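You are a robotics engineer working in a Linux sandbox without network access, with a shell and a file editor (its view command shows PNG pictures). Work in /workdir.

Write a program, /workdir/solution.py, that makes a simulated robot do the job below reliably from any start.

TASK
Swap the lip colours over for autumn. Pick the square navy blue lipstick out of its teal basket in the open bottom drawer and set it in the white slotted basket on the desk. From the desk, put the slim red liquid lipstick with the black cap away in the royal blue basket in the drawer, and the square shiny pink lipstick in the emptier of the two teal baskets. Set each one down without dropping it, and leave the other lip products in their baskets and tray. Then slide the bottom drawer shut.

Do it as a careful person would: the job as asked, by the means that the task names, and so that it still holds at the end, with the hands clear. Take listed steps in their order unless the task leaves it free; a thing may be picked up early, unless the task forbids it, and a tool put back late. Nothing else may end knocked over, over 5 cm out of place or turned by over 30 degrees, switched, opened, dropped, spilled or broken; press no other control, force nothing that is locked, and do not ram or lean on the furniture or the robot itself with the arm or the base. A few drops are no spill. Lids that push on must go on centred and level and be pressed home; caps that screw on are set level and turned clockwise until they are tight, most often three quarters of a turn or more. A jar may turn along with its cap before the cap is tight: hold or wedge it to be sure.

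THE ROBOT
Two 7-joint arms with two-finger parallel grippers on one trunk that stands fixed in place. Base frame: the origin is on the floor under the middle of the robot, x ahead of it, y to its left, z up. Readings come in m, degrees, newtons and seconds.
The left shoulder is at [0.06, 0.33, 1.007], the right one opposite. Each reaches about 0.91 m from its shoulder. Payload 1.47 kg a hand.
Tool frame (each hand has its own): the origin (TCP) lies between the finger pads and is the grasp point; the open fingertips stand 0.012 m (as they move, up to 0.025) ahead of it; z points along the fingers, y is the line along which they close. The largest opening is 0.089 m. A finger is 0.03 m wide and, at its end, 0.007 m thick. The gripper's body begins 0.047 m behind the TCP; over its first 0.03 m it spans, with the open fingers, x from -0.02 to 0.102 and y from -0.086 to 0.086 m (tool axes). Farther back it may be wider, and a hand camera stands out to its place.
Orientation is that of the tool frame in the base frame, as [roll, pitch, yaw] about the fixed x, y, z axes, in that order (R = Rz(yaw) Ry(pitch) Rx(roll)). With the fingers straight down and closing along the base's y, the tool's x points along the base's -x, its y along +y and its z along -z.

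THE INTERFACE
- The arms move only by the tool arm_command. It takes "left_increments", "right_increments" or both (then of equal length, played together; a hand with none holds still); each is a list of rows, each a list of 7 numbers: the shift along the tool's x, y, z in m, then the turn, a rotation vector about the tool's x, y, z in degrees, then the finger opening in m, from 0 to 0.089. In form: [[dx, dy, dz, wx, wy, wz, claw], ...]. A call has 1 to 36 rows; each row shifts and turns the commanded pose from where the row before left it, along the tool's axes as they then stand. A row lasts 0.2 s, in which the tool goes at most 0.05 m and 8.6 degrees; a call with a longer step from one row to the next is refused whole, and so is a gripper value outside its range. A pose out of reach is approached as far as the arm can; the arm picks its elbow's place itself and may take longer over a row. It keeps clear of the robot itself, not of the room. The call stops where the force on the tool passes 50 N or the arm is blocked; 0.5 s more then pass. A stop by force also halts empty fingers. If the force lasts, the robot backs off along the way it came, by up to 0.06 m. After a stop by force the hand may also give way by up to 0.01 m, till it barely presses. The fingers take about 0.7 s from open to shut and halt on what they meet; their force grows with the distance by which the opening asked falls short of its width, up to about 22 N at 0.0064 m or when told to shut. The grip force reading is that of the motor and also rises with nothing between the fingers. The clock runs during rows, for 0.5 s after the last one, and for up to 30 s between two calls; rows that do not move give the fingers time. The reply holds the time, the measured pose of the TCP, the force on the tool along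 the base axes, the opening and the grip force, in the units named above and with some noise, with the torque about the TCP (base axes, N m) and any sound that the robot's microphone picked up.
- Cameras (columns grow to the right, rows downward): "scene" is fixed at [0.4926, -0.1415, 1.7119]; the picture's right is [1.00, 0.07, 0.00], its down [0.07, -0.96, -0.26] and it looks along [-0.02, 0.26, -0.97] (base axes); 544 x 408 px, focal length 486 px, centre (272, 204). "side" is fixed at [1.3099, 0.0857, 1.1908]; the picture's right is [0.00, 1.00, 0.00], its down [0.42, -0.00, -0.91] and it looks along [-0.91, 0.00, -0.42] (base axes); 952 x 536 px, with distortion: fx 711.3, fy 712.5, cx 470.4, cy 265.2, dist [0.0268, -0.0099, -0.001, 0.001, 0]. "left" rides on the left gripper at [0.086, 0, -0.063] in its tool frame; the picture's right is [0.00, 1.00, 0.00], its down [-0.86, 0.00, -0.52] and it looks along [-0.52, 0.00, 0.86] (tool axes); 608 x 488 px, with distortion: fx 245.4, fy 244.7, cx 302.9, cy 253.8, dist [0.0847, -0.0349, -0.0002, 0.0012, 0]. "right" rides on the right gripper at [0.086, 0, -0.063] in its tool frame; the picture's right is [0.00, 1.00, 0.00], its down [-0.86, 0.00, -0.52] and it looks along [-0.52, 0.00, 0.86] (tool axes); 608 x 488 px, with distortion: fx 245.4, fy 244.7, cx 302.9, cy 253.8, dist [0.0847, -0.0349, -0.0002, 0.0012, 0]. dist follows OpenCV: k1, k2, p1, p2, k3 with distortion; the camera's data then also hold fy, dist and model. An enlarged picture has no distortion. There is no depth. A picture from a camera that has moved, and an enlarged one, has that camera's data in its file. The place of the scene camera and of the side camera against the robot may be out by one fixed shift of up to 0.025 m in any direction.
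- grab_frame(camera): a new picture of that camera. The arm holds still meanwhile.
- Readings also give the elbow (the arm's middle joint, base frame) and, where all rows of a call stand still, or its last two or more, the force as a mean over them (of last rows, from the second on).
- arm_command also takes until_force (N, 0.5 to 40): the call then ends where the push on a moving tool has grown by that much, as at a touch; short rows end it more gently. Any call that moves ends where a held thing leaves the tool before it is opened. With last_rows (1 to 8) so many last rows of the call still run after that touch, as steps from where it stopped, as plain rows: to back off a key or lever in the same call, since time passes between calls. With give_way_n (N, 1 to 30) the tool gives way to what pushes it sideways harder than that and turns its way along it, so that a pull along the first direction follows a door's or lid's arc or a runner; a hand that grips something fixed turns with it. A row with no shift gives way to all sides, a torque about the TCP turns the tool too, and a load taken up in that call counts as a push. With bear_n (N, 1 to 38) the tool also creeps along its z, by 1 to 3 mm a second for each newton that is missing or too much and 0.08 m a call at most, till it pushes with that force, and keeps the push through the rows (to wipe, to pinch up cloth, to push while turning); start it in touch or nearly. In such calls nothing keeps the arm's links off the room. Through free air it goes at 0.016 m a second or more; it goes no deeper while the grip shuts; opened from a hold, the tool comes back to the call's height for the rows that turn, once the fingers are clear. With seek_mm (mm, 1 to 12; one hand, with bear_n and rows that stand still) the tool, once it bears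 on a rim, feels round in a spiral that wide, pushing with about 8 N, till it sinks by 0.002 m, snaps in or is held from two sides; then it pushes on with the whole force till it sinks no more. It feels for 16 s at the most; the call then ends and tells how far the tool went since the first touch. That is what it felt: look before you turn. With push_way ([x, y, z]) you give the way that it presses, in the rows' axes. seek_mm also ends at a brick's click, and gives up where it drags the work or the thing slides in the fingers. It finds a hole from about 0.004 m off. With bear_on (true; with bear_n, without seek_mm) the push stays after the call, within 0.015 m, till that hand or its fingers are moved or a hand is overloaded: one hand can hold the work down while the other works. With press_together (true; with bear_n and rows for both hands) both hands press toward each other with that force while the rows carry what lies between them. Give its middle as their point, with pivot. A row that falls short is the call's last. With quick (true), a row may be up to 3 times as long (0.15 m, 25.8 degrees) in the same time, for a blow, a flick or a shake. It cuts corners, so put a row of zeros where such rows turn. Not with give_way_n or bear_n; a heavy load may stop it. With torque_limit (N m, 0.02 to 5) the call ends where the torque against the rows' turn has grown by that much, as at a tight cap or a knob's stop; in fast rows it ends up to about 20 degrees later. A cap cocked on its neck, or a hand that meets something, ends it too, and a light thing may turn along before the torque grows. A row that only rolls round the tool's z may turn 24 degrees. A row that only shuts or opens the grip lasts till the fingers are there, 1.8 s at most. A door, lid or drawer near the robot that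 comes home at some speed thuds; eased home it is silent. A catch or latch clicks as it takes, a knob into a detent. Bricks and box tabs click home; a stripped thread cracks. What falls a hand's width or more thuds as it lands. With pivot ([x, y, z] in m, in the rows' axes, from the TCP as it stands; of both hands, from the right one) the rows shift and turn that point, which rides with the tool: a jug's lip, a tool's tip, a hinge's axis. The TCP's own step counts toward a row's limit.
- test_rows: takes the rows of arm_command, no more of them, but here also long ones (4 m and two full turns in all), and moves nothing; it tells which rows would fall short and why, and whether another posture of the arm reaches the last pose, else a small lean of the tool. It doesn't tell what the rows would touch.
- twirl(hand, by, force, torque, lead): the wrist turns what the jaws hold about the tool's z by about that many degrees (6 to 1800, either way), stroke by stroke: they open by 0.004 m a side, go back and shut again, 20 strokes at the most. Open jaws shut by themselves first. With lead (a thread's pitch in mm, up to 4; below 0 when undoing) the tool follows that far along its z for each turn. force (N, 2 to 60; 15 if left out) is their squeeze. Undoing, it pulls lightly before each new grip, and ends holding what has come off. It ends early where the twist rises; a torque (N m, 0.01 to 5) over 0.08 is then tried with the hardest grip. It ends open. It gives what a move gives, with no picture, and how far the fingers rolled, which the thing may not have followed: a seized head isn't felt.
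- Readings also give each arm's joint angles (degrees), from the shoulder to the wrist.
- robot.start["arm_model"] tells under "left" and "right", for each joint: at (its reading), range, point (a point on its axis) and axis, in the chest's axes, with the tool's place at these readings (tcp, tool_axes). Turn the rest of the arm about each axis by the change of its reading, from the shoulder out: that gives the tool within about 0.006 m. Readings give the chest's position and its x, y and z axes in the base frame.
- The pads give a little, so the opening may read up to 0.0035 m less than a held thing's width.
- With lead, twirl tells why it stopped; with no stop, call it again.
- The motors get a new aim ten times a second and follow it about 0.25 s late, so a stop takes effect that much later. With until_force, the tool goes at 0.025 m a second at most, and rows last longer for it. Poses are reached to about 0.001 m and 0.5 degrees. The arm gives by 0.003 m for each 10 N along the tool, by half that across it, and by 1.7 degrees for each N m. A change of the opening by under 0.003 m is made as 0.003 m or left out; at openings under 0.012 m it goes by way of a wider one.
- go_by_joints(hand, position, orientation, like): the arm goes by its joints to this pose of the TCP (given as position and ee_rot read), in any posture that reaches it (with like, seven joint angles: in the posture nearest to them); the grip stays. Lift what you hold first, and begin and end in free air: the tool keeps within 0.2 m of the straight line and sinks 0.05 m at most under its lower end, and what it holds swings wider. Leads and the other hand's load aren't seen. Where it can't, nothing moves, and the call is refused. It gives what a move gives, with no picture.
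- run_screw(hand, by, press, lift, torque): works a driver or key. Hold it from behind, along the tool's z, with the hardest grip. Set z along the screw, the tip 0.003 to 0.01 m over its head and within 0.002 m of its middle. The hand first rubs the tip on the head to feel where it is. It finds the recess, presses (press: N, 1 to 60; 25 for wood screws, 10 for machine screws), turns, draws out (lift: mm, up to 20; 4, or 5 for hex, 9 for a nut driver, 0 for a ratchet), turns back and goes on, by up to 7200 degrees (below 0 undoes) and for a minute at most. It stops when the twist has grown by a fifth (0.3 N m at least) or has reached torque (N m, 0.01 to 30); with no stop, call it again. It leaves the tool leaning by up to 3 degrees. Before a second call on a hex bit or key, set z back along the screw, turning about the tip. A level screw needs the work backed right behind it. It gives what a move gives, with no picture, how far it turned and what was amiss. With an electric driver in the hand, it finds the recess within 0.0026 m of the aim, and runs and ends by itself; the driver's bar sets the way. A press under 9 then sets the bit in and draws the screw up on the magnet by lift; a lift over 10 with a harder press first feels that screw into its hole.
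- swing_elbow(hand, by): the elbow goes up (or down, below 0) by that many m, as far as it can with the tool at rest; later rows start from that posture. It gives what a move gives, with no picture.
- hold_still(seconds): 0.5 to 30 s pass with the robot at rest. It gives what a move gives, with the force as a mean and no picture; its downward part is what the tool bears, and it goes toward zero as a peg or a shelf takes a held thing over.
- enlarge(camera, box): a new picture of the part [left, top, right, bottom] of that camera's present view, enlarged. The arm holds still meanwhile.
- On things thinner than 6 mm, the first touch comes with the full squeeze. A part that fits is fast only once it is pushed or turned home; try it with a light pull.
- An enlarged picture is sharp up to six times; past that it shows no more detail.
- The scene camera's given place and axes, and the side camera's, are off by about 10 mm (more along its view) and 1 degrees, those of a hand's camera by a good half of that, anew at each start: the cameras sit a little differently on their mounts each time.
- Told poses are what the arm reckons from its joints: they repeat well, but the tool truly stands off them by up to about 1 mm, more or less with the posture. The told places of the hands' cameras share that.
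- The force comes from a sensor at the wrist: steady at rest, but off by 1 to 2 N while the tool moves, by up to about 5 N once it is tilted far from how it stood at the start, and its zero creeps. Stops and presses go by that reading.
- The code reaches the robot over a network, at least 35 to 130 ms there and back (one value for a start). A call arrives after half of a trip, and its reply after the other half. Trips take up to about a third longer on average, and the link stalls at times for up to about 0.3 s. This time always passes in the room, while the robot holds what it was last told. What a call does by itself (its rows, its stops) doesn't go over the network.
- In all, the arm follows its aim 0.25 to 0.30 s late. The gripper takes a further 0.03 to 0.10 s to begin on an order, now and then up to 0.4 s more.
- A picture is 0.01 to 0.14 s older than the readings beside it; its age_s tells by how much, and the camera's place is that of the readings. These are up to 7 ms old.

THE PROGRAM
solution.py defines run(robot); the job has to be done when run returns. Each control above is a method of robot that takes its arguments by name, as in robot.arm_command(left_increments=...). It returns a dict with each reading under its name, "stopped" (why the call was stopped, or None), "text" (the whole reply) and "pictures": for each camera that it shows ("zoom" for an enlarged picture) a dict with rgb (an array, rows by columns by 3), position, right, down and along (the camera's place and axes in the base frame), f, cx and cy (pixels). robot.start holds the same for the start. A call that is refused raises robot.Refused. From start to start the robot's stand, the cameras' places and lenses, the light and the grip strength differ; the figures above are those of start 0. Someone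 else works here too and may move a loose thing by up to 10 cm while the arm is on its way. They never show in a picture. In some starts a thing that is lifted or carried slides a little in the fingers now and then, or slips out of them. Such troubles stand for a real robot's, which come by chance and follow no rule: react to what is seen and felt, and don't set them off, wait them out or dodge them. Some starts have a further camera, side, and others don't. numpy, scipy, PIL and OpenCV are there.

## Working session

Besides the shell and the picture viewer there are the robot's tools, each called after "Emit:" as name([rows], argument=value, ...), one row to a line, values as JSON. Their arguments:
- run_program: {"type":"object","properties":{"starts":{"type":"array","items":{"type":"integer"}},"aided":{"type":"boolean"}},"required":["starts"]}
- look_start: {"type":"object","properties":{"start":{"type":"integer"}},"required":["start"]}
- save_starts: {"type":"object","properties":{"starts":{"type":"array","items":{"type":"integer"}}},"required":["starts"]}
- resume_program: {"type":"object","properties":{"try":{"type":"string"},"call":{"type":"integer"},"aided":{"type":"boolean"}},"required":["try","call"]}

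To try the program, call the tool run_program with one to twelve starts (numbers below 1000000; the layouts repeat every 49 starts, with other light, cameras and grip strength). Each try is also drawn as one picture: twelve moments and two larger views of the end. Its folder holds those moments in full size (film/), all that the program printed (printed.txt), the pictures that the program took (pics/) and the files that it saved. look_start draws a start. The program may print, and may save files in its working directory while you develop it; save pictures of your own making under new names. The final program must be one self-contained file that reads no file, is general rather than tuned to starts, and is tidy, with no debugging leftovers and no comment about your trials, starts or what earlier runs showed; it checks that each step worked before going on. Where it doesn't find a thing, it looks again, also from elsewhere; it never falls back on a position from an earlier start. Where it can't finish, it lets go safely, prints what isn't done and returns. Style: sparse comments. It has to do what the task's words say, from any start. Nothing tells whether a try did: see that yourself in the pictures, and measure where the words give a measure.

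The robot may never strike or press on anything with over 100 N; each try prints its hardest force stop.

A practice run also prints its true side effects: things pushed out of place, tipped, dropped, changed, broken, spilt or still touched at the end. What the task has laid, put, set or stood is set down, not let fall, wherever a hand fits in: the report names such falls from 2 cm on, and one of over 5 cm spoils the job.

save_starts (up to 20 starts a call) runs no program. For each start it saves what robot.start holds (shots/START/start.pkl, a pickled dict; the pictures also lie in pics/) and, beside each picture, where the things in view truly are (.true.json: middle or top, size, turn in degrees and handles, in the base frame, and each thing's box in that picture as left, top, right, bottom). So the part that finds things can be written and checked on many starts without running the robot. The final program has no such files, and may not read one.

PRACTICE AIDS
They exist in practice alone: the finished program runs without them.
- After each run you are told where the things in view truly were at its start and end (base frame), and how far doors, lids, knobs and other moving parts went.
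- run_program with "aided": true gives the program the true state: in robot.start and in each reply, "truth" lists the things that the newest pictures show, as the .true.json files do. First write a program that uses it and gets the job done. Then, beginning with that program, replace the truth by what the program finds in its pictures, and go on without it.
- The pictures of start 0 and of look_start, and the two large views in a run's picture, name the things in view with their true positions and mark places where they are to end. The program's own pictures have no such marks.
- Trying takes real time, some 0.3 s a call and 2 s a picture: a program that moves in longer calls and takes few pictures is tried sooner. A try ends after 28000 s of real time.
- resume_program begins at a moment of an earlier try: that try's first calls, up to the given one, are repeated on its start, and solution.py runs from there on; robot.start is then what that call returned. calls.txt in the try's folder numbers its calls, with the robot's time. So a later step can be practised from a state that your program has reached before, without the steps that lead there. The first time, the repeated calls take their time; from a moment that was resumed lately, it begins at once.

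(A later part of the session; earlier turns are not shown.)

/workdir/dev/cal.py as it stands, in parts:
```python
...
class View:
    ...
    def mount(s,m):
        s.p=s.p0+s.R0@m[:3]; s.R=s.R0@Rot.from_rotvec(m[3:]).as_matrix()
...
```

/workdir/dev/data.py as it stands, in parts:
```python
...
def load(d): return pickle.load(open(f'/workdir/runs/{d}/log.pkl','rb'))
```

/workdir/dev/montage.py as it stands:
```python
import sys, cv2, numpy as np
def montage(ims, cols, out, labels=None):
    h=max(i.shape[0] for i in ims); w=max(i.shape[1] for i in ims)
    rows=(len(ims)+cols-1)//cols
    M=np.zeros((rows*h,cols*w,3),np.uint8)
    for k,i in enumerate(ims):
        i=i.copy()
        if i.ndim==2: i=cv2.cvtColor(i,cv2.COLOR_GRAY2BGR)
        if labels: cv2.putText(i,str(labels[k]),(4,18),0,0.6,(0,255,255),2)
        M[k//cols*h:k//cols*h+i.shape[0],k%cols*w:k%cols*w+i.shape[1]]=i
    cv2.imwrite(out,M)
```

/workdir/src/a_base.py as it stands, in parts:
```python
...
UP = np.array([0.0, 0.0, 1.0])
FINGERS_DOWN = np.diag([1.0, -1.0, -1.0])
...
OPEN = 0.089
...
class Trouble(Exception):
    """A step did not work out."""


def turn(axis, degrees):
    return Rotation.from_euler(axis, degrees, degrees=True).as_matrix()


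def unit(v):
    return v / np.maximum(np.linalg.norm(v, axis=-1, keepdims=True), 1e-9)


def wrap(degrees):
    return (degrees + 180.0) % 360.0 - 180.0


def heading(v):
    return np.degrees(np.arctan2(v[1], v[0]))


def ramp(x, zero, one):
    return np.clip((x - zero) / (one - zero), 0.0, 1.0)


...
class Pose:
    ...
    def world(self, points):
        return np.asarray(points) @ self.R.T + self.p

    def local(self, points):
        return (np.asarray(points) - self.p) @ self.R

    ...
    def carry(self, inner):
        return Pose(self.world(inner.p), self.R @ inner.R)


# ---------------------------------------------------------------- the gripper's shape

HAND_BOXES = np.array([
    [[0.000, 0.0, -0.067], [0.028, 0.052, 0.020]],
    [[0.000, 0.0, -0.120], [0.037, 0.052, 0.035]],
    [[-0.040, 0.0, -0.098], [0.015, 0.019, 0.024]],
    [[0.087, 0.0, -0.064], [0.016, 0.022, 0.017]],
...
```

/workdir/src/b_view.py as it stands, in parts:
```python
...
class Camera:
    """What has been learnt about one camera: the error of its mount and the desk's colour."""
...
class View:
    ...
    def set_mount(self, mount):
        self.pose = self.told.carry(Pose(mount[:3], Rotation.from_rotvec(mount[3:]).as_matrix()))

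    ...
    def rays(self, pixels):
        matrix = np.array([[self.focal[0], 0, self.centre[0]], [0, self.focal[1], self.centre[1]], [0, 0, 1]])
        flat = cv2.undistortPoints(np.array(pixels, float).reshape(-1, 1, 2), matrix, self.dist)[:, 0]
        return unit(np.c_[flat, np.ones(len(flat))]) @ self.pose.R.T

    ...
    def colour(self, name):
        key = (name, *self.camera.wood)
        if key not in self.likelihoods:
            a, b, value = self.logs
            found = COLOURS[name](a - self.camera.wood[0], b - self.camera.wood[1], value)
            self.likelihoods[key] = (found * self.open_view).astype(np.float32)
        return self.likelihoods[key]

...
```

```bash
cd /workdir; cat solution.py | tail -40; ls -la runs/005_start0 shots/0 shots/0/pics; cat shots/0/pics/*scene*.true.json | head -c 5000
```

```text
            Rk=R@Rot.from_rotvec(rv*k/n).as_matrix()
            out.append([*map(float,Rk.T@(p1-p)/n),*map(float,np.degrees(rv)/n),claw])
        return out
    def move(s,h,p1,R1=None,claw=None,step=0.04,**kw):
        if claw is not None: s.claw[h]=claw
        if R1 is None: R1=s.pose(h)[1]
        rows=s.rows(h,np.array(p1,float),R1,s.claw[h],step)
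        for i in range(0,len(rows),36):
            s.last=s.r.arm_command(**{h+'_increments':rows[i:i+36]},**kw)
        p,R=s.pose(h)
        print(h,'to',np.round(p1,4),'err',np.round((p-p1)*1000,1),'ang',round(np.degrees(Rot.from_matrix(R.T@R1).magnitude()),2),'stop',s.last['stopped'],'F',s.last[h+'_contact_force'],'gap',s.last[h+'_finger_gap'],'J',s.last[h+'_joint angles'],'t',s.last['clock'],list(s.last.get('pictures',{})))
        return s.last
    def grip(s,h,c):
        s.claw[h]=c
        s.last=s.r.arm_command(**{h+'_increments':[[0,0,0,0,0,0,c]]})
        print(h,'grip',c,s.last[h+'_finger_gap'],s.last[h+'_grasp_force'])
    def pic(s,cam,box=None,tag=''):
        r=s.r.grab_frame(camera=cam) if box is None else s.r.enlarge(camera=cam,box=box)
        p=r['pictures'][cam if box is None else 'zoom']
        s.log.append(dict(cam=cam,box=box,tag=tag,pic=p,read={k:v for k,v in r.items() if k not in('pictures','arm_model')},last={k:v for k,v in s.last.items() if k not in('pictures','arm_model')}))
        return p
    def save(s): pickle.dump(s.log,open('log.pkl','wb'))
def world(yaw,tx=0,ty=0):
    return rpy([tx,ty,0])@rpy([180,0,yaw])
def run(robot):
    b=B(robot)
    tr=robot.start['truth']
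    tr=tr['things'] if isinstance(tr,dict) else tr
    D=np.array([t for t in tr if t['name']=='lip drawer'][0]['centre']); D[2]=0.72
    print(D)
    p,R=b.pose('right'); b.move('right',[min(p[0],0.36),p[1],1.10]); b.move('right',[0.28,-0.40,1.10])
    for off,R in [((-0.04,0.14,0.24),world(180)),((-0.10,0.10,0.20),world(215,0,-15)),((-0.06,0.14,0.22),world(270,-10,0)),((-0.10,0.12,0.17),world(315,-15,0)),((-0.08,0.18,0.22),world(350,0,0)),
                  ((-0.03,0.36,0.24),world(270)),((0.0,0.34,0.22),world(215,0,10)),((-0.06,0.30,0.18),world(190,0,-20))]:
        b.move('left',D+off,R); b.pic('left',tag=str(off))
    b.move('left',[0.35,0.42,1.05],world(200))
    b.move('right',[0.34,D[1]+0.05,1.10])
    for off,R in [((-0.08,0.05,0.26),world(180)),((-0.12,0.06,0.20),world(135,0,-15)),((-0.07,0.02,0.22),world(90,10,0)),((-0.12,0.08,0.20),world(45,0,0)),((-0.12,0.2,0.20),world(110,15,-10)),((-0.10,0.26,0.15),world(170,20,-20))]:
        b.move('right',D+off,R); b.pic('right',tag=str(off))
    b.pic('scene')
    pickle.dump(dict(log=b.log,D=D,start={k:v for k,v in robot.start.items()}),open('log.pkl','wb'))
runs/005_start0:
total 18120
drwxr-xr-x 2 agent agent     4096 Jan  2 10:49 .
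drwxr-xr-x 9 agent agent     4096 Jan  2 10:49 ..
-rw-r--r-- 1 agent agent      694 Jan  1  1970 calls.txt
-rw-r--r-- 1 agent agent  1313633 Jan  1  1970 film.png
-rw-r--r-- 1 agent agent 17216513 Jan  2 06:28 log.pkl
-rw-r--r-- 1 agent agent     2860 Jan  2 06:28 printed.txt
-rw-r--r-- 1 agent agent     3419 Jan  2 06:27 solution.py

shots/0:
total 3904
drwxr-xr-x  3 agent agent    4096 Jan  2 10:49 .
drwxr-xr-x 58 agent agent    4096 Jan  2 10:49 ..
drwxr-xr-x  2 agent agent    4096 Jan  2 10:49 pics
-rw-r--r--  1 agent agent 3982281 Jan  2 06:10 start.pkl

shots/0/pics:
total 1960
drwxr-xr-x 2 agent agent   4096 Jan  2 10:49 .
drwxr-xr-x 3 agent agent   4096 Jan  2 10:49 ..
-rw-r--r-- 1 agent agent    274 Jan  1  1970 000_left.json
-rw-r--r-- 1 agent agent 381674 Jan  1  1970 000_left.png
-rw-r--r-- 1 agent agent   2546 Jan  1  1970 000_left.true.json
-rw-r--r-- 1 agent agent    274 Jan  1  1970 000_right.json
-rw-r--r-- 1 agent agent 473186 Jan  1  1970 000_right.png
-rw-r--r-- 1 agent agent   2663 Jan  1  1970 000_right.true.json
-rw-r--r-- 1 agent agent    195 Jan  1  1970 000_scene.json
-rw-r--r-- 1 agent agent 327505 Jan  1  1970 000_scene.png
-rw-r--r-- 1 agent agent   2549 Jan  1  1970 000_scene.true.json
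-rw-r--r-- 1 agent agent    271 Jan  1  1970 000_side.json
-rw-r--r-- 1 agent agent 776281 Jan  1  1970 000_side.png
-rw-r--r-- 1 agent agent   2633 Jan  1  1970 000_side.true.json
{"time_s": 0.0, "things": [{"name": "navy-cased mocha lipstick", "centre": [0.509, 0.002, 0.74], "size": [0.02, 0.02, 0.032], "yaw": 163.0, "tilt": 90, "foot_top_z": [0.73, 0.75], "box": [281, 263, 297, 282]}, {"name": "white basket", "top": [0.72, 0.3, 0.722], "size": [0.1, 0.134], "yaw": -90.0}, {"name": "red liquid lipstick", "centre": [0.51, 0.256, 0.728], "size": [0.015, 0.015, 0.088], "yaw": 180.0, "tilt": 90, "foot_top_z": [0.72, 0.735], "box": [292, 134, 302, 168]}, {"name": "blue basket", "top": [0.543, -0.147, 0.73], "size": [0.097, 0.135], "yaw": 179.0}, {"name": "pink-cased rose lipstick", "centre": [0.58, 0.26, 0.735], "size": [0.02, 0.02, 0.029], "yaw": 180.0, "tilt": 0, "foot_top_z": [0.72, 0.749], "box": [325, 151, 336, 160]}, {"name": "nudes basket", "top": [0.532, 0.017, 0.73], "size": [0.099, 0.133], "yaw": -179.0}, {"name": "lip drawer", "centre": [0.6, -0.083, 0.747], "handles": [[0.6, 0.134, 0.762]], "moves": "slides", "axis": [0.0, 1.0, 0.0], "now": 0.32, "shut_open": [0.0, 0.32], "box": [249, 205, 420, 407]}, {"name": "beige concealer", "centre": [0.51, -0.298, 0.928], "size": [0.017, 0.017, 0.075], "yaw": 180.0, "tilt": 90, "foot_top_z": [0.92, 0.937]}, {"name": "bronzer compact lid", "centre": [0.585, -0.28, 0.93], "moves": "turns", "axis": [1.0, 0.0, 0.0], "pivot": [0.585, -0.314, 0.928], "now": -0.0, "shut_open": [0.0, 125.0]}, {"name": "bronzer compact", "centre": [0.585, -0.28, 0.924], "size": [0.068, 0.068, 0.008], "yaw": 180.0, "tilt": 0, "foot_top_z": [0.92, 0.928]}, {"name": "beige concealer cap", "centre": [0.51, -0.319, 0.928], "size": [0.017, 0.017, 0.091],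 "yaw": 180.0, "tilt": 90, "foot_top_z": [0.92, 0.937]}, {"name": "teal-cased black mascara", "centre": [0.525, -0.301, 0.832], "size": [0.017, 0.017, 0.082], "yaw": 180.0, "tilt": 90, "foot_top_z": [0.824, 0.841]}, {"name": "hand mirror", "centre": [0.6, -0.37, 1.026], "size": [0.235, 0.115, 0.012], "yaw": -172.0, "tilt": 0, "foot_top_z": [1.02, 1.032], "handles": [[0.67, -0.36, 1.026]]}, {"name": "blue basket", "centre": [0.543, -0.147, 0.756], "size": [0.119, 0.157, 0.056], "yaw": 179.0, "tilt": 0, "foot_top_z": [0.728, 0.784], "box": [266, 307, 338, 400]}, {"name": "copper lip gloss", "centre": [0.518, -0.137, 0.738], "size": [0.016, 0.016, 0.078], "yaw": 177.0, "tilt": 90, "foot_top_z": [0.73, 0.746], "box": [283, 326, 296, 364]}, {"name": "plum liquid lipstick", "centre": [0.539, -0.137, 0.738], "size": [0.016, 0.016, 0.081], "yaw": 177.0, "tilt": 90, "foot_top_z": [0.73, 0.746], "box": [294, 326, 306, 365]}]}
```

View /workdir/start0/pics/000_scene.png

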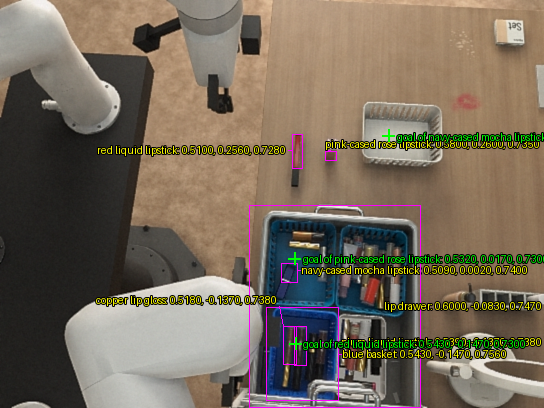

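View /workdir/start0/pics/000_side.png

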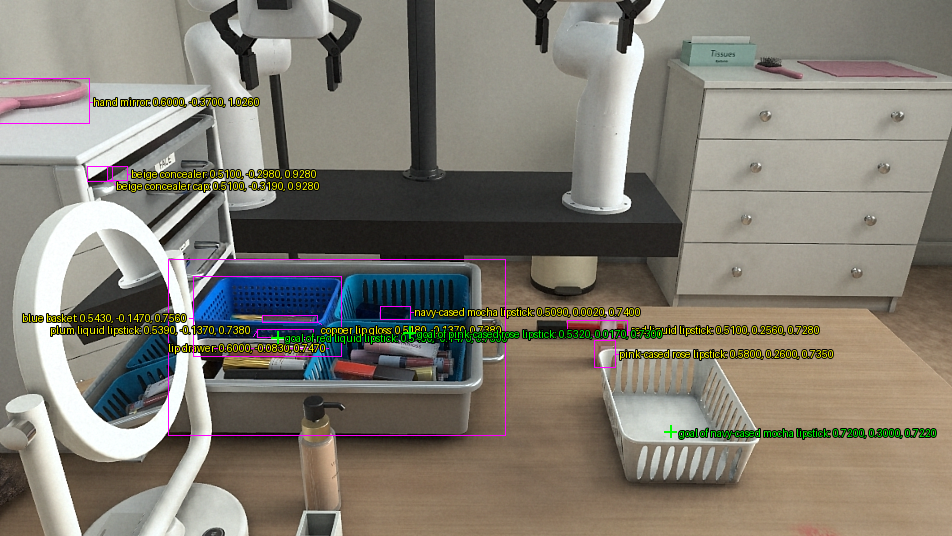

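```bash
cd /workdir/dev; cat > v1.py <<'E'
import pickle,cv2,sys
from montage import montage
s=sys.argv[1]; idx=[int(a) for a in sys.argv[2:]]
L=pickle.load(open(f'../runs/005_start{s}/log.pkl','rb'))
ims=[L['log'][k]['pic']['rgb'][:340,:,::-1].copy() for k in idx]
montage(ims,3,'m1.png',idx)
E
python v1.py 0 0 1 2 5 6 7 8 9 10
```

```text
(no output)
```

View /workdir/dev/m1.png

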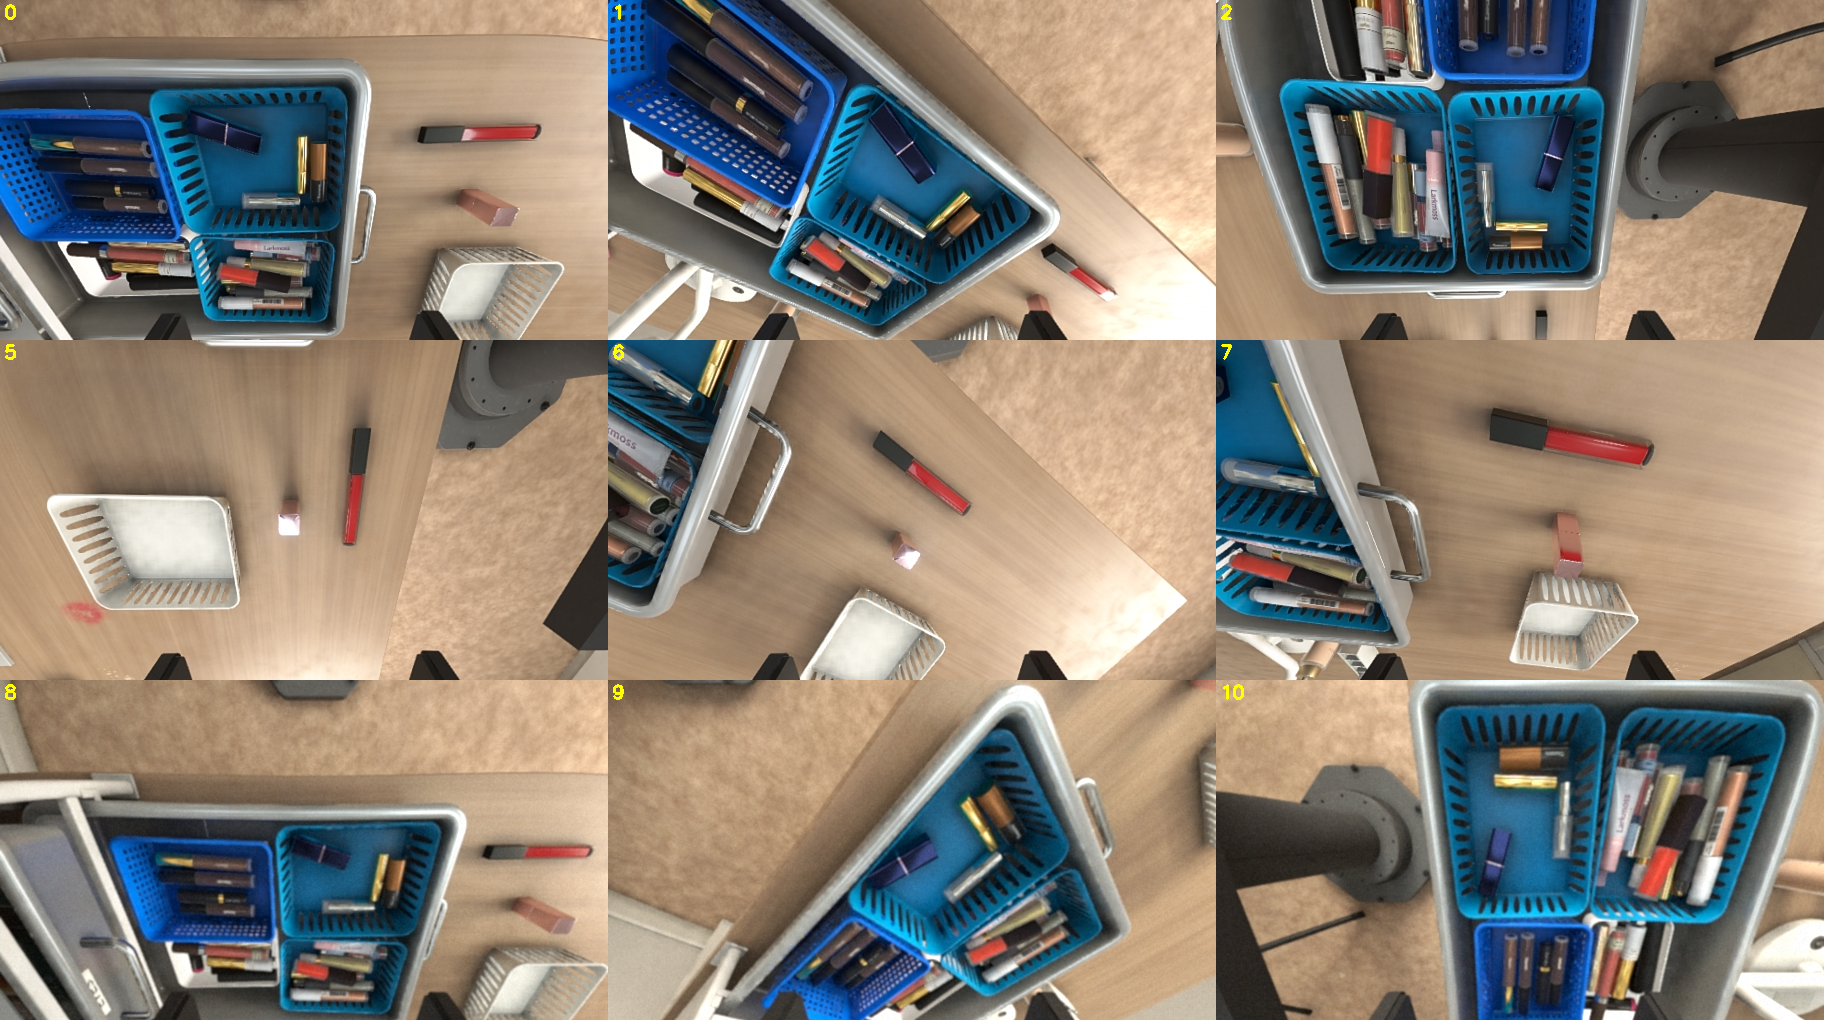

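```bash
cd /workdir; python - <<'E'
import re
s=open('src/a_base.py').read()
s=s.replace('''def turn(axis, degrees):
    return Rotation.from_euler(axis, degrees, degrees=True).as_matrix()
''','''def rotation(vector):
    return cv2.Rodrigues(np.array(vector, float))[0]


def turn(axis, degrees):
    return rotation(np.eye(3)['xyz'.index(axis)] * np.radians(degrees))
''')
s=s.replace('''        return Pose(self.world(inner.p), self.R @ inner.R)
''','''        return Pose(self.world(inner.p), self.R @ inner.R)

    def inverse(self):
        return Pose(-self.p @ self.R, self.R.T)

    def near(self, other, distance, degrees):
        angle = np.degrees(np.linalg.norm(cv2.Rodrigues(self.R.T @ other.R)[0]))
        return np.linalg.norm(self.p - other.p) < distance and angle < degrees
''')
open('src/a_base.py','w').write(s)
s=open('src/b_view.py').read()
s=s.replace("Rotation.from_rotvec(mount[3:]).as_matrix()","rotation(mount[3:])")
open('src/b_view.py','w').write(s)
E
cat > dev/common.py <<'E'
import sys,time,pickle,glob,json,os
PARTS=sorted(glob.glob('/workdir/src/*.py'))
src=''.join(open(p).read() for p in PARTS)
open('/tmp/src_all.py','w').write(src)
exec(compile(src,'/tmp/src_all.py','exec'))
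np.set_printoptions(precision=1,suppress=True,linewidth=190)
def euler(a): return Rotation.from_euler('xyz',a,degrees=True).as_matrix()
def mk(e,h,cam):
    l=e['last']; return View(e['pic'],cam,Pose(np.array(l[h+'_position']),euler(l[h+'_ee_rot'])),l[h+'_finger_gap'])
E
cat > dev/t3.py <<'E'
exec(open('/workdir/dev/common.py').read())
S=pickle.load(open('../shots/0/start.pkl','rb'))
print({k:(v if k not in('pictures','arm_model','text') else '..') for k,v in S.items()})
for h in('left','right'): print([j['range'] for j in S['arm_model'][h]['joints']] if 'joints' in S['arm_model'][h] else S['arm_model'][h])
for s in (0,2,11):
    L=pickle.load(open(f'../runs/005_start{s}/log.pkl','rb'))
    for e in L['log'][:-1]:
        h=e['cam'];l=e['last'];T=Pose(np.array(l[h+'_position']),euler(l[h+'_ee_rot']))
        sh=np.array([.06,.33 if h=='left' else -.33,1.007]); z=T.R[:,2]
        F=T.p-.247*z; d=F-sh; u=unit(d-(d@z)*z); W=F-.076*u; r=np.linalg.norm(W-sh); a=unit(W-sh); up=unit(UP-a*a[2])
        al=(r*r+.298**2-.351**2)/(2*r); E=sh+a*al+up*np.sqrt(max(.298**2-al*al,0))
        f=unit(W-E); bend=np.degrees(np.arctan2(f@u,f@z))
        print(s,h,round(r,3),'bend',round(bend),'j6',l[h+'_joint angles'][5],'elbow err',((np.array(l[h+'_elbow'])-E)*1000).round(),'j7',l[h+'_joint angles'][6],round(wrap(heading(T.R[:,0])-heading(T.p-sh))))
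E
cd dev; python t3.py
```

```text
{'stopped': None, 'text': '..', 'clock': 0.0, 'left_position': [0.3991, 0.234, 1.0692], 'left_ee_rot': [180.0, 0.0, 179.9], 'left_contact_force': [0.0, 0.0, 0.0], 'left_wrist_torque': [0.0, 0.0, 0.0], 'left_finger_gap': 0.0888, 'left_grasp_force': 0.1, 'left_joint angles': [58.6, -30.6, -32.5, 123.5, -16.0, 83.3, -148.3], 'left_elbow': [0.0259, 0.4398, 1.2821], 'right_position': [0.4478, -0.1173, 1.0295], 'right_ee_rot': [-180.0, 0.0, 180.0], 'right_contact_force': [0.0, 0.0, 0.0], 'right_wrist_torque': [0.0, 0.0, 0.0], 'right_finger_gap': 0.0888, 'right_grasp_force': 0.1, 'right_joint angles': [37.0, -7.1, -7.7, 114.3, -1.0, 72.7, -150.4], 'right_elbow': [0.0761, -0.3259, 1.3041], 'chest position': [0.0001, 0.0001, 1.0069], 'chest axes': [[1.0, -0.0004, 0.0], [0.0004, 1.0, 0.0], [0.0, 0.0, 1.0]], 'pictures': '..', 'arm_model': '..'}
{'at': [58.58, -30.61, -32.53, 123.46, -16.0, 83.27, -148.32], 'range': [[-175.0, 175.0], [-116.0, 118.0], [-175.0, 175.0], [-3.0, 181.0], [-175.0, 175.0], [-95.0, 178.0], [-175.0, 175.0]], 'point': [[0.06, 0.33, 0.0], [0.06, 0.33, 0.0], [-0.0178, 0.4573, 0.2522], [0.0262, 0.4395, 0.2747], [0.3341, 0.2742, 0.3089], [0.3341, 0.2742, 0.3089], [0.3988, 0.2342, 0.2119]], 'axis': [[0.0, 0.0, -1.0], [0.8534, 0.5213, 0.0], [0.2654, -0.4345, -0.8607], [0.4782, 0.8345, -0.2738], [-0.8448, 0.5223, 0.1163], [0.5259, 0.8506, 0.0], [-0.0008, 0.0005, 1.0]], 'slides': [False, False, False, False, False, False, False], 'tcp': [0.399, 0.2342, 0.0621], 'tool_axes': [[-1.0, 0.0009, -0.0008], [0.0009, 1.0, -0.0005], [0.0008, -0.0005, -1.0]]}
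{'at': [36.99, -7.08, -7.74, 114.32, -1.01, 72.72, -150.37], 'range': [[-175.0, 175.0], [-116.0, 118.0], [-175.0, 175.0], [-3.0, 181.0], [-175.0, 175.0], [-95.0, 178.0], [-175.0, 175.0]], 'point': [[0.06, -0.33, 0.0], [0.06, -0.33, 0.0], [0.0311, -0.3517, 0.2908], [0.0766, -0.3263, 0.2972], [0.3816, -0.1546, 0.2693], [0.3816, -0.1546, 0.2693], [0.4477, -0.117, 0.1723]], 'axis': [[0.0, 0.0, 1.0], [-0.6017, 0.7987, 0.0], [-0.0985, -0.0742, 0.9924], [-0.4895, 0.8719, 0.0166], [0.8301, 0.4717, -0.2973], [-0.4941, 0.8694, -0.0001], [-0.0002, -0.0003, -1.0]], 'slides': [False, False, False, False, False, False, False], 'tcp': [0.4477, -0.1171, 0.0225], 'tool_axes': [[-1.0, 0.0004, 0.0002], [0.0004, 1.0, -0.0003], [-0.0002, -0.0003, -1.0]]}
0 left 0.534 bend 80 j6 69.1 elbow err [-22. -45.  -6.] j7 -160.7 -151
0 left 0.435 bend 54 j6 40.9 elbow err [-21. -27.  -2.] j7 -105.7 -108
0 left 0.488 bend 69 j6 60.6 elbow err [-25. -57.  -8.] j7 -80.4 -61
0 left 0.437 bend 56 j6 50.6 elbow err [-32. -60.  -8.] j7 -40.2 -10
0 left 0.474 bend 73 j6 64.0 elbow err [-34. -77. -15.] j7 1.1 17
0 left 0.48 bend 76 j6 65.1 elbow err [ -3. -54.  -6.] j7 -94.1 -84
0 left 0.546 bend 90 j6 80.3 elbow err [ -5. -65. -11.] j7 -150.3 -137
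0 left 0.354 bend 37 j6 25.1 elbow err [ 2.  7. -0.] j7 -143.9 -156
0 right 0.521 bend 82 j6 69.1 elbow err [-7. 11. -1.] j7 -149.9 147
0 right 0.417 bend 53 j6 40.7 elbow err [-3.  2. -1.] j7 -87.5 98
0 right 0.476 bend 68 j6 56.6 elbow err [-10.  21.  -1.] j7 -73.1 60
0 right 0.484 bend 72 j6 59.4 elbow err [-16.  21.  -2.] j7 -12.2 7
0 right 0.484 bend 50 j6 37.8 elbow err [-12.  11.  -0.] j7 -73.4 66
0 right 0.49 bend 30 j6 17.4 elbow err [-1.  1. -0.] j7 -122.3 121
2 left 0.648 bend 106 j6 97.4 elbow err [  3.  -5. -16.] j7 -154.1 -148
2 left 0.573 bend 67 j6 58.0 elbow err [-54. -72. -27.] j7 -120.3 -107
2 left 0.616 bend 84 j6 80.2 elbow err [-28. -61. -23.] j7 -76.3 -57
2 left 0.567 bend 67 j6 68.7 elbow err [-49. -89. -33.] j7 -38.2 -8
2 left 0.603 bend 87 j6 84.9 elbow err [-37. -86. -41.] j7 0.6 21
2 left 0.589 bend 87 j6 81.0 elbow err [-13. -84. -27.] j7 -93.2 -76
2 left 0.648 bend 113 j6 106.1 elbow err [  8.   0. -24.] j7 -130.0 -124
2 left 0.48 bend 46 j6 34.9 elbow err [-29. -73. -15.] j7 -159.9 -149
2 right 0.563 bend 86 j6 75.0 elbow err [-16.  54.  -9.] j7 -171.1 160
2 right 0.447 bend 52 j6 39.6 elbow err [-22.  52.  -7.] j7 -119.8 113
2 right 0.536 bend 76 j6 70.5 elbow err [-14.  81. -17.] j7 -95.7 73
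2 right 0.515 bend 74 j6 67.8 elbow err [-37. 102. -30.] j7 -42.4 22
2 right 0.501 bend 53 j6 46.8 elbow err [-36.  63. -12.] j7 -101.9 79
2 right 0.496 bend 32 j6 24.6 elbow err [-33.  45.  -7.] j7 -165.3 133
11 left 0.578 bend 86 j6 72.8 elbow err [-4. -4. -0.] j7 -138.1 -137
11 left 0.511 bend 63 j6 50.1 elbow err [-12.  -9.  -0.] j7 -86.0 -94
11 left 0.526 bend 70 j6 58.0 elbow err [-16. -18.  -2.] j7 -56.4 -45
11 left 0.482 bend 55 j6 44.8 elbow err [-25. -25.  -3.] j7 -15.8 5
11 left 0.517 bend 77 j6 64.8 elbow err [-27. -30.  -4.] j7 25.0 33
11 left 0.471 bend 76 j6 63.4 elbow err [ -6. -14.  -0.] j7 -69.1 -66
11 left 0.537 bend 89 j6 76.9 elbow err [-12. -31.  -3.] j7 -128.9 -120
11 left 0.377 bend 43 j6 31.0 elbow err [-1.  0.  0.] j7 -119.4 -138
11 right 0.422 bend 77 j6 65.9 elbow err [ 23. -56.  -6.] j7 -149.4 160
11 right 0.302 bend 50 j6 42.0 elbow err [ 32. -61.  -8.] j7 -86.7 111
11 right 0.39 bend 68 j6 54.4 elbow err [  8. -41.  -3.] j7 -78.0 75
11 right 0.372 bend 67 j6 54.9 elbow err [ 12. -24.  -2.] j7 -13.9 19
11 right 0.353 bend 44 j6 31.3 elbow err [ 14. -20.  -1.] j7 -76.9 74
11 right 0.349 bend 19 j6 8.6 elbow err [-17.  20.  -2.] j7 -154.3 128
```

```bash
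cd /workdir; cat > src/d_arm.py <<'E'
# ---------------------------------------------------------------- arms

SHOULDER = (0.06, 0.33)
WRIST_BACK = 0.247
WRIST_OFFSET = 0.076
UPPER_ARM = 0.298
FOREARM = 0.351
MAX_REACH = 0.634
MAX_TWIST = 140.0
MIN_WRIST_BEND = 28.0
MAX_ROWS = 36


def hand_axes(yaw, lean=np.zeros(3)):
    """Fingers down, then tipped towards the level vector lean by its length in degrees."""
    return rotation(np.radians([lean[1], -lean[0], 0])) @ turn('z', yaw) @ FINGERS_DOWN


def posture_pose(posture):
    return Pose(posture[:3], hand_axes(posture[5], posture[3:5]))


def interpolate(postures, step):
    """Poses along straight legs between postures, a row apart."""
    poses = []
    for a, b in zip(postures, postures[1:]):
        rows = max(np.linalg.norm((b - a)[:3]) / step, (np.linalg.norm((b - a)[3:5]) + abs(b - a)[5]) / 7.5)
        poses += [posture_pose(a + t * (b - a)) for t in np.linspace(0, 1, int(rows) + 2)[1:]]
    return poses


class Arm:
    def __init__(self, robot, side, readings):
        self.robot, self.side, self.readings = robot, side, readings
        self.sign = 1 if side == 'left' else -1
        self.shoulder = np.array(readings['chest position']) + [SHOULDER[0], self.sign * SHOULDER[1], 0]
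        self.camera = Camera()
        self.opening = OPEN
        self.held = None  # a lipstick, with its pose in the tool frame
        self.parked = False

    def read(self, name):
        return np.array(self.readings[f'{self.side}_{name}'], float)

    @property
    def pose(self):
        return Pose(self.read('position'), Rotation.from_euler('xyz', self.read('ee_rot'), degrees=True).as_matrix())

    @property
    def gap(self):
        return float(self.read('finger_gap'))

    def posture(self, pose=None):
        """Position, lean and yaw, with the yaw on the turn that the last joint allows."""
        twist = self.sign * self.read('joint angles')[6] if pose is None else 0.0
        pose = pose or self.pose
        lean = unit(pose.R[:2, 2]) * np.degrees(np.arccos(np.clip(-pose.R[2, 2], -1, 1)))
        yaw = heading(hand_axes(0, lean) .T @ pose.R[:, 0] * [1, -1, -1])
        expected = heading(pose.p - self.shoulder) + twist
        return np.r_[pose.p, lean, expected + wrap(yaw - expected)]

    def joints(self, pose):
        """The places of the hand's root, the wrist and, roughly, the elbow."""
        fingers = pose.R[:, 2]
        root = pose.p - WRIST_BACK * fingers
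        out = root - self.shoulder
        wrist = root - WRIST_OFFSET * unit(out - (out @ fingers) * fingers)
        reach, line = np.linalg.norm(wrist - self.shoulder), unit(wrist - self.shoulder)
        along = (reach ** 2 + UPPER_ARM ** 2 - FOREARM ** 2) / (2 * reach)
        rise = np.sqrt(max(UPPER_ARM ** 2 - along ** 2, 0))
        return root, wrist, self.shoulder + along * line + rise * unit(UP - line[2] * line)

    def strain(self, pose):
        """0 for a comfortable pose, infinite for one that the arm cannot take."""
        root, wrist, elbow = self.joints(pose)
        reach = np.linalg.norm(wrist - self.shoulder)
        bend = np.degrees(np.arctan2((wrist - elbow) @ unit(root - wrist), (wrist - elbow) @ pose.R[:, 2]))
        twist = abs(wrap(self.posture(pose)[5] - heading(pose.p - self.shoulder)))
        if not 0.25 < reach < MAX_REACH or bend < MIN_WRIST_BEND or twist > MAX_TWIST:
            return np.inf
        return float(ramp(reach, MAX_REACH - 0.025, MAX_REACH) + ramp(twist, MAX_TWIST - 35, MAX_TWIST))

    def command(self, rows, **options):
        reply = self.robot.arm_command(**{f'{self.side}_increments': rows}, **options)
        self.readings.update(reply)
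        self.parked = False
        if self.held is not None and self.gap < 0.6 * self.held.width:
            name, self.held = self.held.name, None
            raise Slipped(f'the {name} slipped out of the fingers')
        return reply['stopped']

    def follow(self, postures, step, **options):
        """Goes through the postures; returns why it was stopped, if it was."""
        poses = interpolate([self.posture()] + postures, step)
        for first in range(0, len(poses), MAX_ROWS - 1):
            rows, last = [], self.pose
            for pose in poses[first:first + MAX_ROWS - 1]:
                spin = np.degrees(cv2.Rodrigues(last.R.T @ pose.R)[0][:, 0])
                rows.append([*map(float, last.local(pose.p)), *map(float, spin), self.opening])
                last = pose
            stopped = self.command(rows + [[0.0] * 6 + [self.opening]], **options)
            if stopped or not self.pose.near(last, 0.008, 3.0):
                return stopped or 'it fell short'
        return None

    def move(self, postures, step=0.03, **options):
        stopped = self.follow(postures, step, **options)
        if stopped:
            raise Trouble(f'the {self.side} arm did not get through: {stopped}')

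    def feel(self, pose, force, step):
        """Moves straight to pose unless it meets something; returns whether it did."""
        return self.follow([self.posture(pose)], step, until_force=float(force)) is not None

    def set_fingers(self, opening):
        self.opening = float(opening)
        self.command([[0.0] * 6 + [self.opening]] * 3)

    def look(self):
        picture = self.robot.grab_frame(camera=self.side)['pictures'][self.side]
        return View(picture, self.camera, self.pose, self.gap)


E
python - <<'E'
s=open('/workdir/src/a_base.py').read()
s=s.replace('''    """A step did not work out."""
''','''    """A step did not work out."""


class Slipped(Trouble):
    """The fingers have lost what they held."""
''')
open('/workdir/src/a_base.py','w').write(s)
E
cat > dev/t4.py <<'E'
exec(open('/workdir/dev/common.py').read())
def patch_ray(view, kind):
    mask = cv2.morphologyEx((view.colour(kind) > 0.5).astype(np.uint8), cv2.MORPH_CLOSE, np.ones((9, 9)))
    count, labels, stats, centres = cv2.connectedComponentsWithStats(mask)
    if count<2: return None
    k=1+stats[1:,4].argmax()
    return stats[k,4],view.pose.p,view.rays(centres[k])[0]
for s in sorted(os.listdir('../shots'),key=int):
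    S=pickle.load(open(f'../shots/{s}/start.pkl','rb'))
    T=json.load(open(f'../shots/{s}/pics/000_scene.true.json'))['things']
    D=np.array([t for t in T if t['name']=='lip drawer'][0]['centre'])*[1,1,0]
    V={c:View(p,Camera()) for c,p in S['pictures'].items()}
    out=[]
    for kind in('teal','blue'):
        R={c:patch_ray(v,kind) for c,v in V.items()}
        R={c:r for c,r in R.items() if r and r[0]>200}
        A=sum(np.eye(3)-np.outer(r[2],r[2]) for r in R.values()); b=sum((np.eye(3)-np.outer(r[2],r[2]))@r[1] for r in R.values())
        p=np.linalg.lstsq(A,b,rcond=None)[0]
        out.append((((p-D)*1000).round().tolist(),{c[:2]:int(r[0]) for c,r in R.items()}))
    print(s,D[:2]*100,*out[0],*out[1])
E
cd dev; python t4.py | head -30
```

```text
0 [60.  -8.3] [-36.0, 82.0, 781.0] {'sc': 6809, 'ri': 10080, 'le': 6418, 'si': 10165} [-48.0, -62.0, 779.0] {'sc': 1159, 'ri': 3897, 'le': 5966, 'si': 7830}
1 [ 55.  -18.3] [-38.0, 96.0, 775.0] {'sc': 4777, 'ri': 11965, 'le': 12717, 'si': 11707} [-54.0, -50.0, 758.0] {'sc': 2189, 'ri': 5872, 'le': 4148, 'si': 5989}
2 [ 70.  -18.3] [-47.0, 93.0, 785.0] {'sc': 5243, 'ri': 5537, 'le': 4824, 'si': 11055} [-60.0, -52.0, 780.0] {'sc': 2003, 'ri': 2826, 'le': 5431, 'si': 7357}
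3 [ 60.  -18.3] [-42.0, 84.0, 779.0] {'sc': 4962, 'ri': 7949, 'le': 7664, 'si': 8253} [-58.0, -67.0, 773.0] {'sc': 2055, 'ri': 3502, 'le': 4926, 'si': 5908}
4 [60.  -8.3] [-45.0, 97.0, 780.0] {'sc': 4645, 'ri': 8580, 'le': 6643, 'si': 5744} [-66.0, -48.0, 780.0] {'sc': 2112, 'ri': 3334, 'le': 5635, 'si': 3931}
5 [ 55.  -18.3] [-41.0, 90.0, 786.0] {'sc': 9553, 'ri': 17947, 'le': 13178, 'si': 2962} [-61.0, -45.0, 769.0] {'sc': 4244, 'ri': 9912, 'le': 4869, 'si': 2003}
6 [ 70.  -18.3] [-30.0, 92.0, 781.0] {'sc': 5995, 'ri': 5700, 'le': 5450, 'si': 2390} [-64.0, -73.0, 773.0] {'sc': 2468, 'ri': 2348, 'le': 5107, 'si': 2010}
7 [ 60.  -18.3] [-34.0, 82.0, 791.0] {'sc': 4584, 'ri': 15118, 'le': 10181, 'si': 5811} [-46.0, -77.0, 759.0] {'sc': 1929, 'ri': 8197, 'le': 5793, 'si': 4726}
8 [60.  -8.3] [-42.0, 87.0, 783.0] {'sc': 7902, 'ri': 6898, 'le': 9124, 'si': 11109} [-66.0, -41.0, 789.0] {'sc': 3107, 'ri': 2884, 'le': 1561, 'si': 4615}
9 [ 55.  -18.3] [9.0, 108.0, 796.0] {'sc': 4682, 'ri': 14841, 'le': 1272, 'si': 11718} [-59.0, -70.0, 771.0] {'sc': 2230, 'ri': 7806, 'si': 7177}
10 [ 70.  -18.3] [-33.0, 101.0, 786.0] {'sc': 6183, 'ri': 5680, 'le': 7230, 'si': 5804} [-57.0, -40.0, 776.0] {'sc': 2459, 'ri': 2066, 'le': 3838, 'si': 3187}
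11 [ 55.  -23.3] [-39.0, 96.0, 781.0] {'sc': 9116, 'ri': 7846, 'le': 13884, 'si': 9325} [-67.0, -58.0, 745.0] {'sc': 3768, 'ri': 2994, 'le': 2398, 'si': 6797}
12 [60.  -8.3] [-44.0, 86.0, 791.0] {'sc': 6897, 'ri': 8499, 'le': 8647, 'si': 5713} [-58.0, -52.0, 761.0] {'sc': 3498, 'ri': 4397, 'le': 5075, 'si': 4277}
13 [ 55.  -18.3] [-32.0, 93.0, 780.0] {'sc': 9595, 'ri': 10587, 'le': 10497, 'si': 10620} [-60.0, -46.0, 778.0] {'sc': 4230, 'ri': 5008, 'le': 6605, 'si': 7133}
14 [ 70.  -18.3] [-34.0, 91.0, 783.0] {'sc': 4613, 'ri': 5401, 'le': 5283, 'si': 5213} [-72.0, -59.0, 781.0] {'sc': 2041, 'ri': 2601, 'le': 4696, 'si': 3419}
15 [ 60.  -18.3] [-34.0, 81.0, 773.0] {'sc': 4255, 'ri': 7093, 'le': 8504, 'si': 3945} [-55.0, -64.0, 762.0] {'sc': 2101, 'ri': 3061, 'le': 5222, 'si': 2878}
16 [60.  -8.3] [-46.0, 87.0, 781.0] {'sc': 4024, 'ri': 9785, 'le': 9238, 'si': 10218} [-52.0, -61.0, 781.0] {'sc': 1820, 'ri': 5131, 'le': 2944, 'si': 7195}
17 [ 55.  -18.3] [-47.0, 90.0, 781.0] {'sc': 4442, 'ri': 12261, 'le': 12683, 'si': 11250} [-71.0, -61.0, 720.0] {'sc': 2601, 'ri': 6175, 'le': 452, 'si': 7448}
18 [ 70.  -18.3] [-43.0, 84.0, 779.0] {'sc': 6195, 'ri': 5106, 'le': 4490, 'si': 3119} [-70.0, -61.0, 778.0] {'sc': 2805, 'ri': 2229, 'le': 4629, 'si': 2358}
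19 [ 60.  -18.3] [-38.0, 80.0, 786.0] {'sc': 8138, 'ri': 7643, 'le': 7190, 'si': 4679} [-59.0, -59.0, 769.0] {'sc': 3181, 'ri': 3266, 'le': 4396, 'si': 3584}
20 [60.  -8.3] [-26.0, 77.0, 778.0] {'sc': 4042, 'ri': 4327, 'le': 5850, 'si': 5603} [-50.0, -58.0, 769.0] {'sc': 1426, 'ri': 3728, 'le': 5198, 'si': 3763}
21 [ 55.  -18.3] [-48.0, 91.0, 781.0] {'sc': 5266, 'ri': 14066, 'le': 12300, 'si': 10530} [-53.0, -55.0, 777.0] {'sc': 2353, 'ri': 7252, 'le': 2045, 'si': 7017}
22 [ 70.  -18.3] [-45.0, 84.0, 775.0] {'sc': 4333, 'ri': 5982, 'le': 4573, 'si': 5361} [-70.0, -64.0, 770.0] {'sc': 1921, 'ri': 2994, 'le': 4155, 'si': 3608}
23 [ 60.  -18.3] [-49.0, 90.0, 779.0] {'sc': 5762, 'ri': 8167, 'le': 10883, 'si': 11715} [-65.0, -55.0, 771.0] {'sc': 2361, 'ri': 3551, 'le': 4581, 'si': 5321}
24 [60.  -8.3] [-33.0, 74.0, 772.0] {'sc': 3216, 'ri': 5104, 'le': 11427, 'si': 5484} [-47.0, -56.0, 760.0] {'sc': 1263, 'ri': 5852, 'le': 4702, 'si': 3855}
25 [ 55.  -18.3] [-43.0, 93.0, 794.0] {'sc': 3539, 'ri': 10332, 'le': 10334, 'si': 5560} [-55.0, -60.0, 771.0] {'sc': 1772, 'ri': 4734, 'le': 4671, 'si': 3775}
26 [ 70.  -18.3] [-32.0, 75.0, 773.0] {'sc': 5306, 'ri': 3272, 'le': 5277, 'si': 11280} [-60.0, -70.0, 782.0] {'sc': 2219, 'ri': 1915, 'le': 3647, 'si': 6801}
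27 [ 60.  -18.3] [-40.0, 90.0, 795.0] {'sc': 4678, 'ri': 8059, 'le': 8298, 'si': 1940} [-62.0, -62.0, 778.0] {'sc': 1953, 'ri': 3297, 'le': 6579, 'si': 720}
28 [60.  -8.3] [-35.0, 88.0, 781.0] {'sc': 5374, 'ri': 6495, 'le': 14051, 'si': 9995} [-56.0, -59.0, 746.0] {'sc': 1838, 'ri': 2430, 'le': 2715, 'si': 6715}
29 [ 55.  -18.3] [-35.0, 99.0, 791.0] {'sc': 3463, 'ri': 9942, 'le': 16974, 'si': 5424} [-49.0, -28.0, 749.0] {'sc': 653, 'ri': 4711, 'le': 2547, 'si': 4038}Exception ignored on flushing sys.stdout:
BrokenPipeError: [Errno 32] Broken pipe
```

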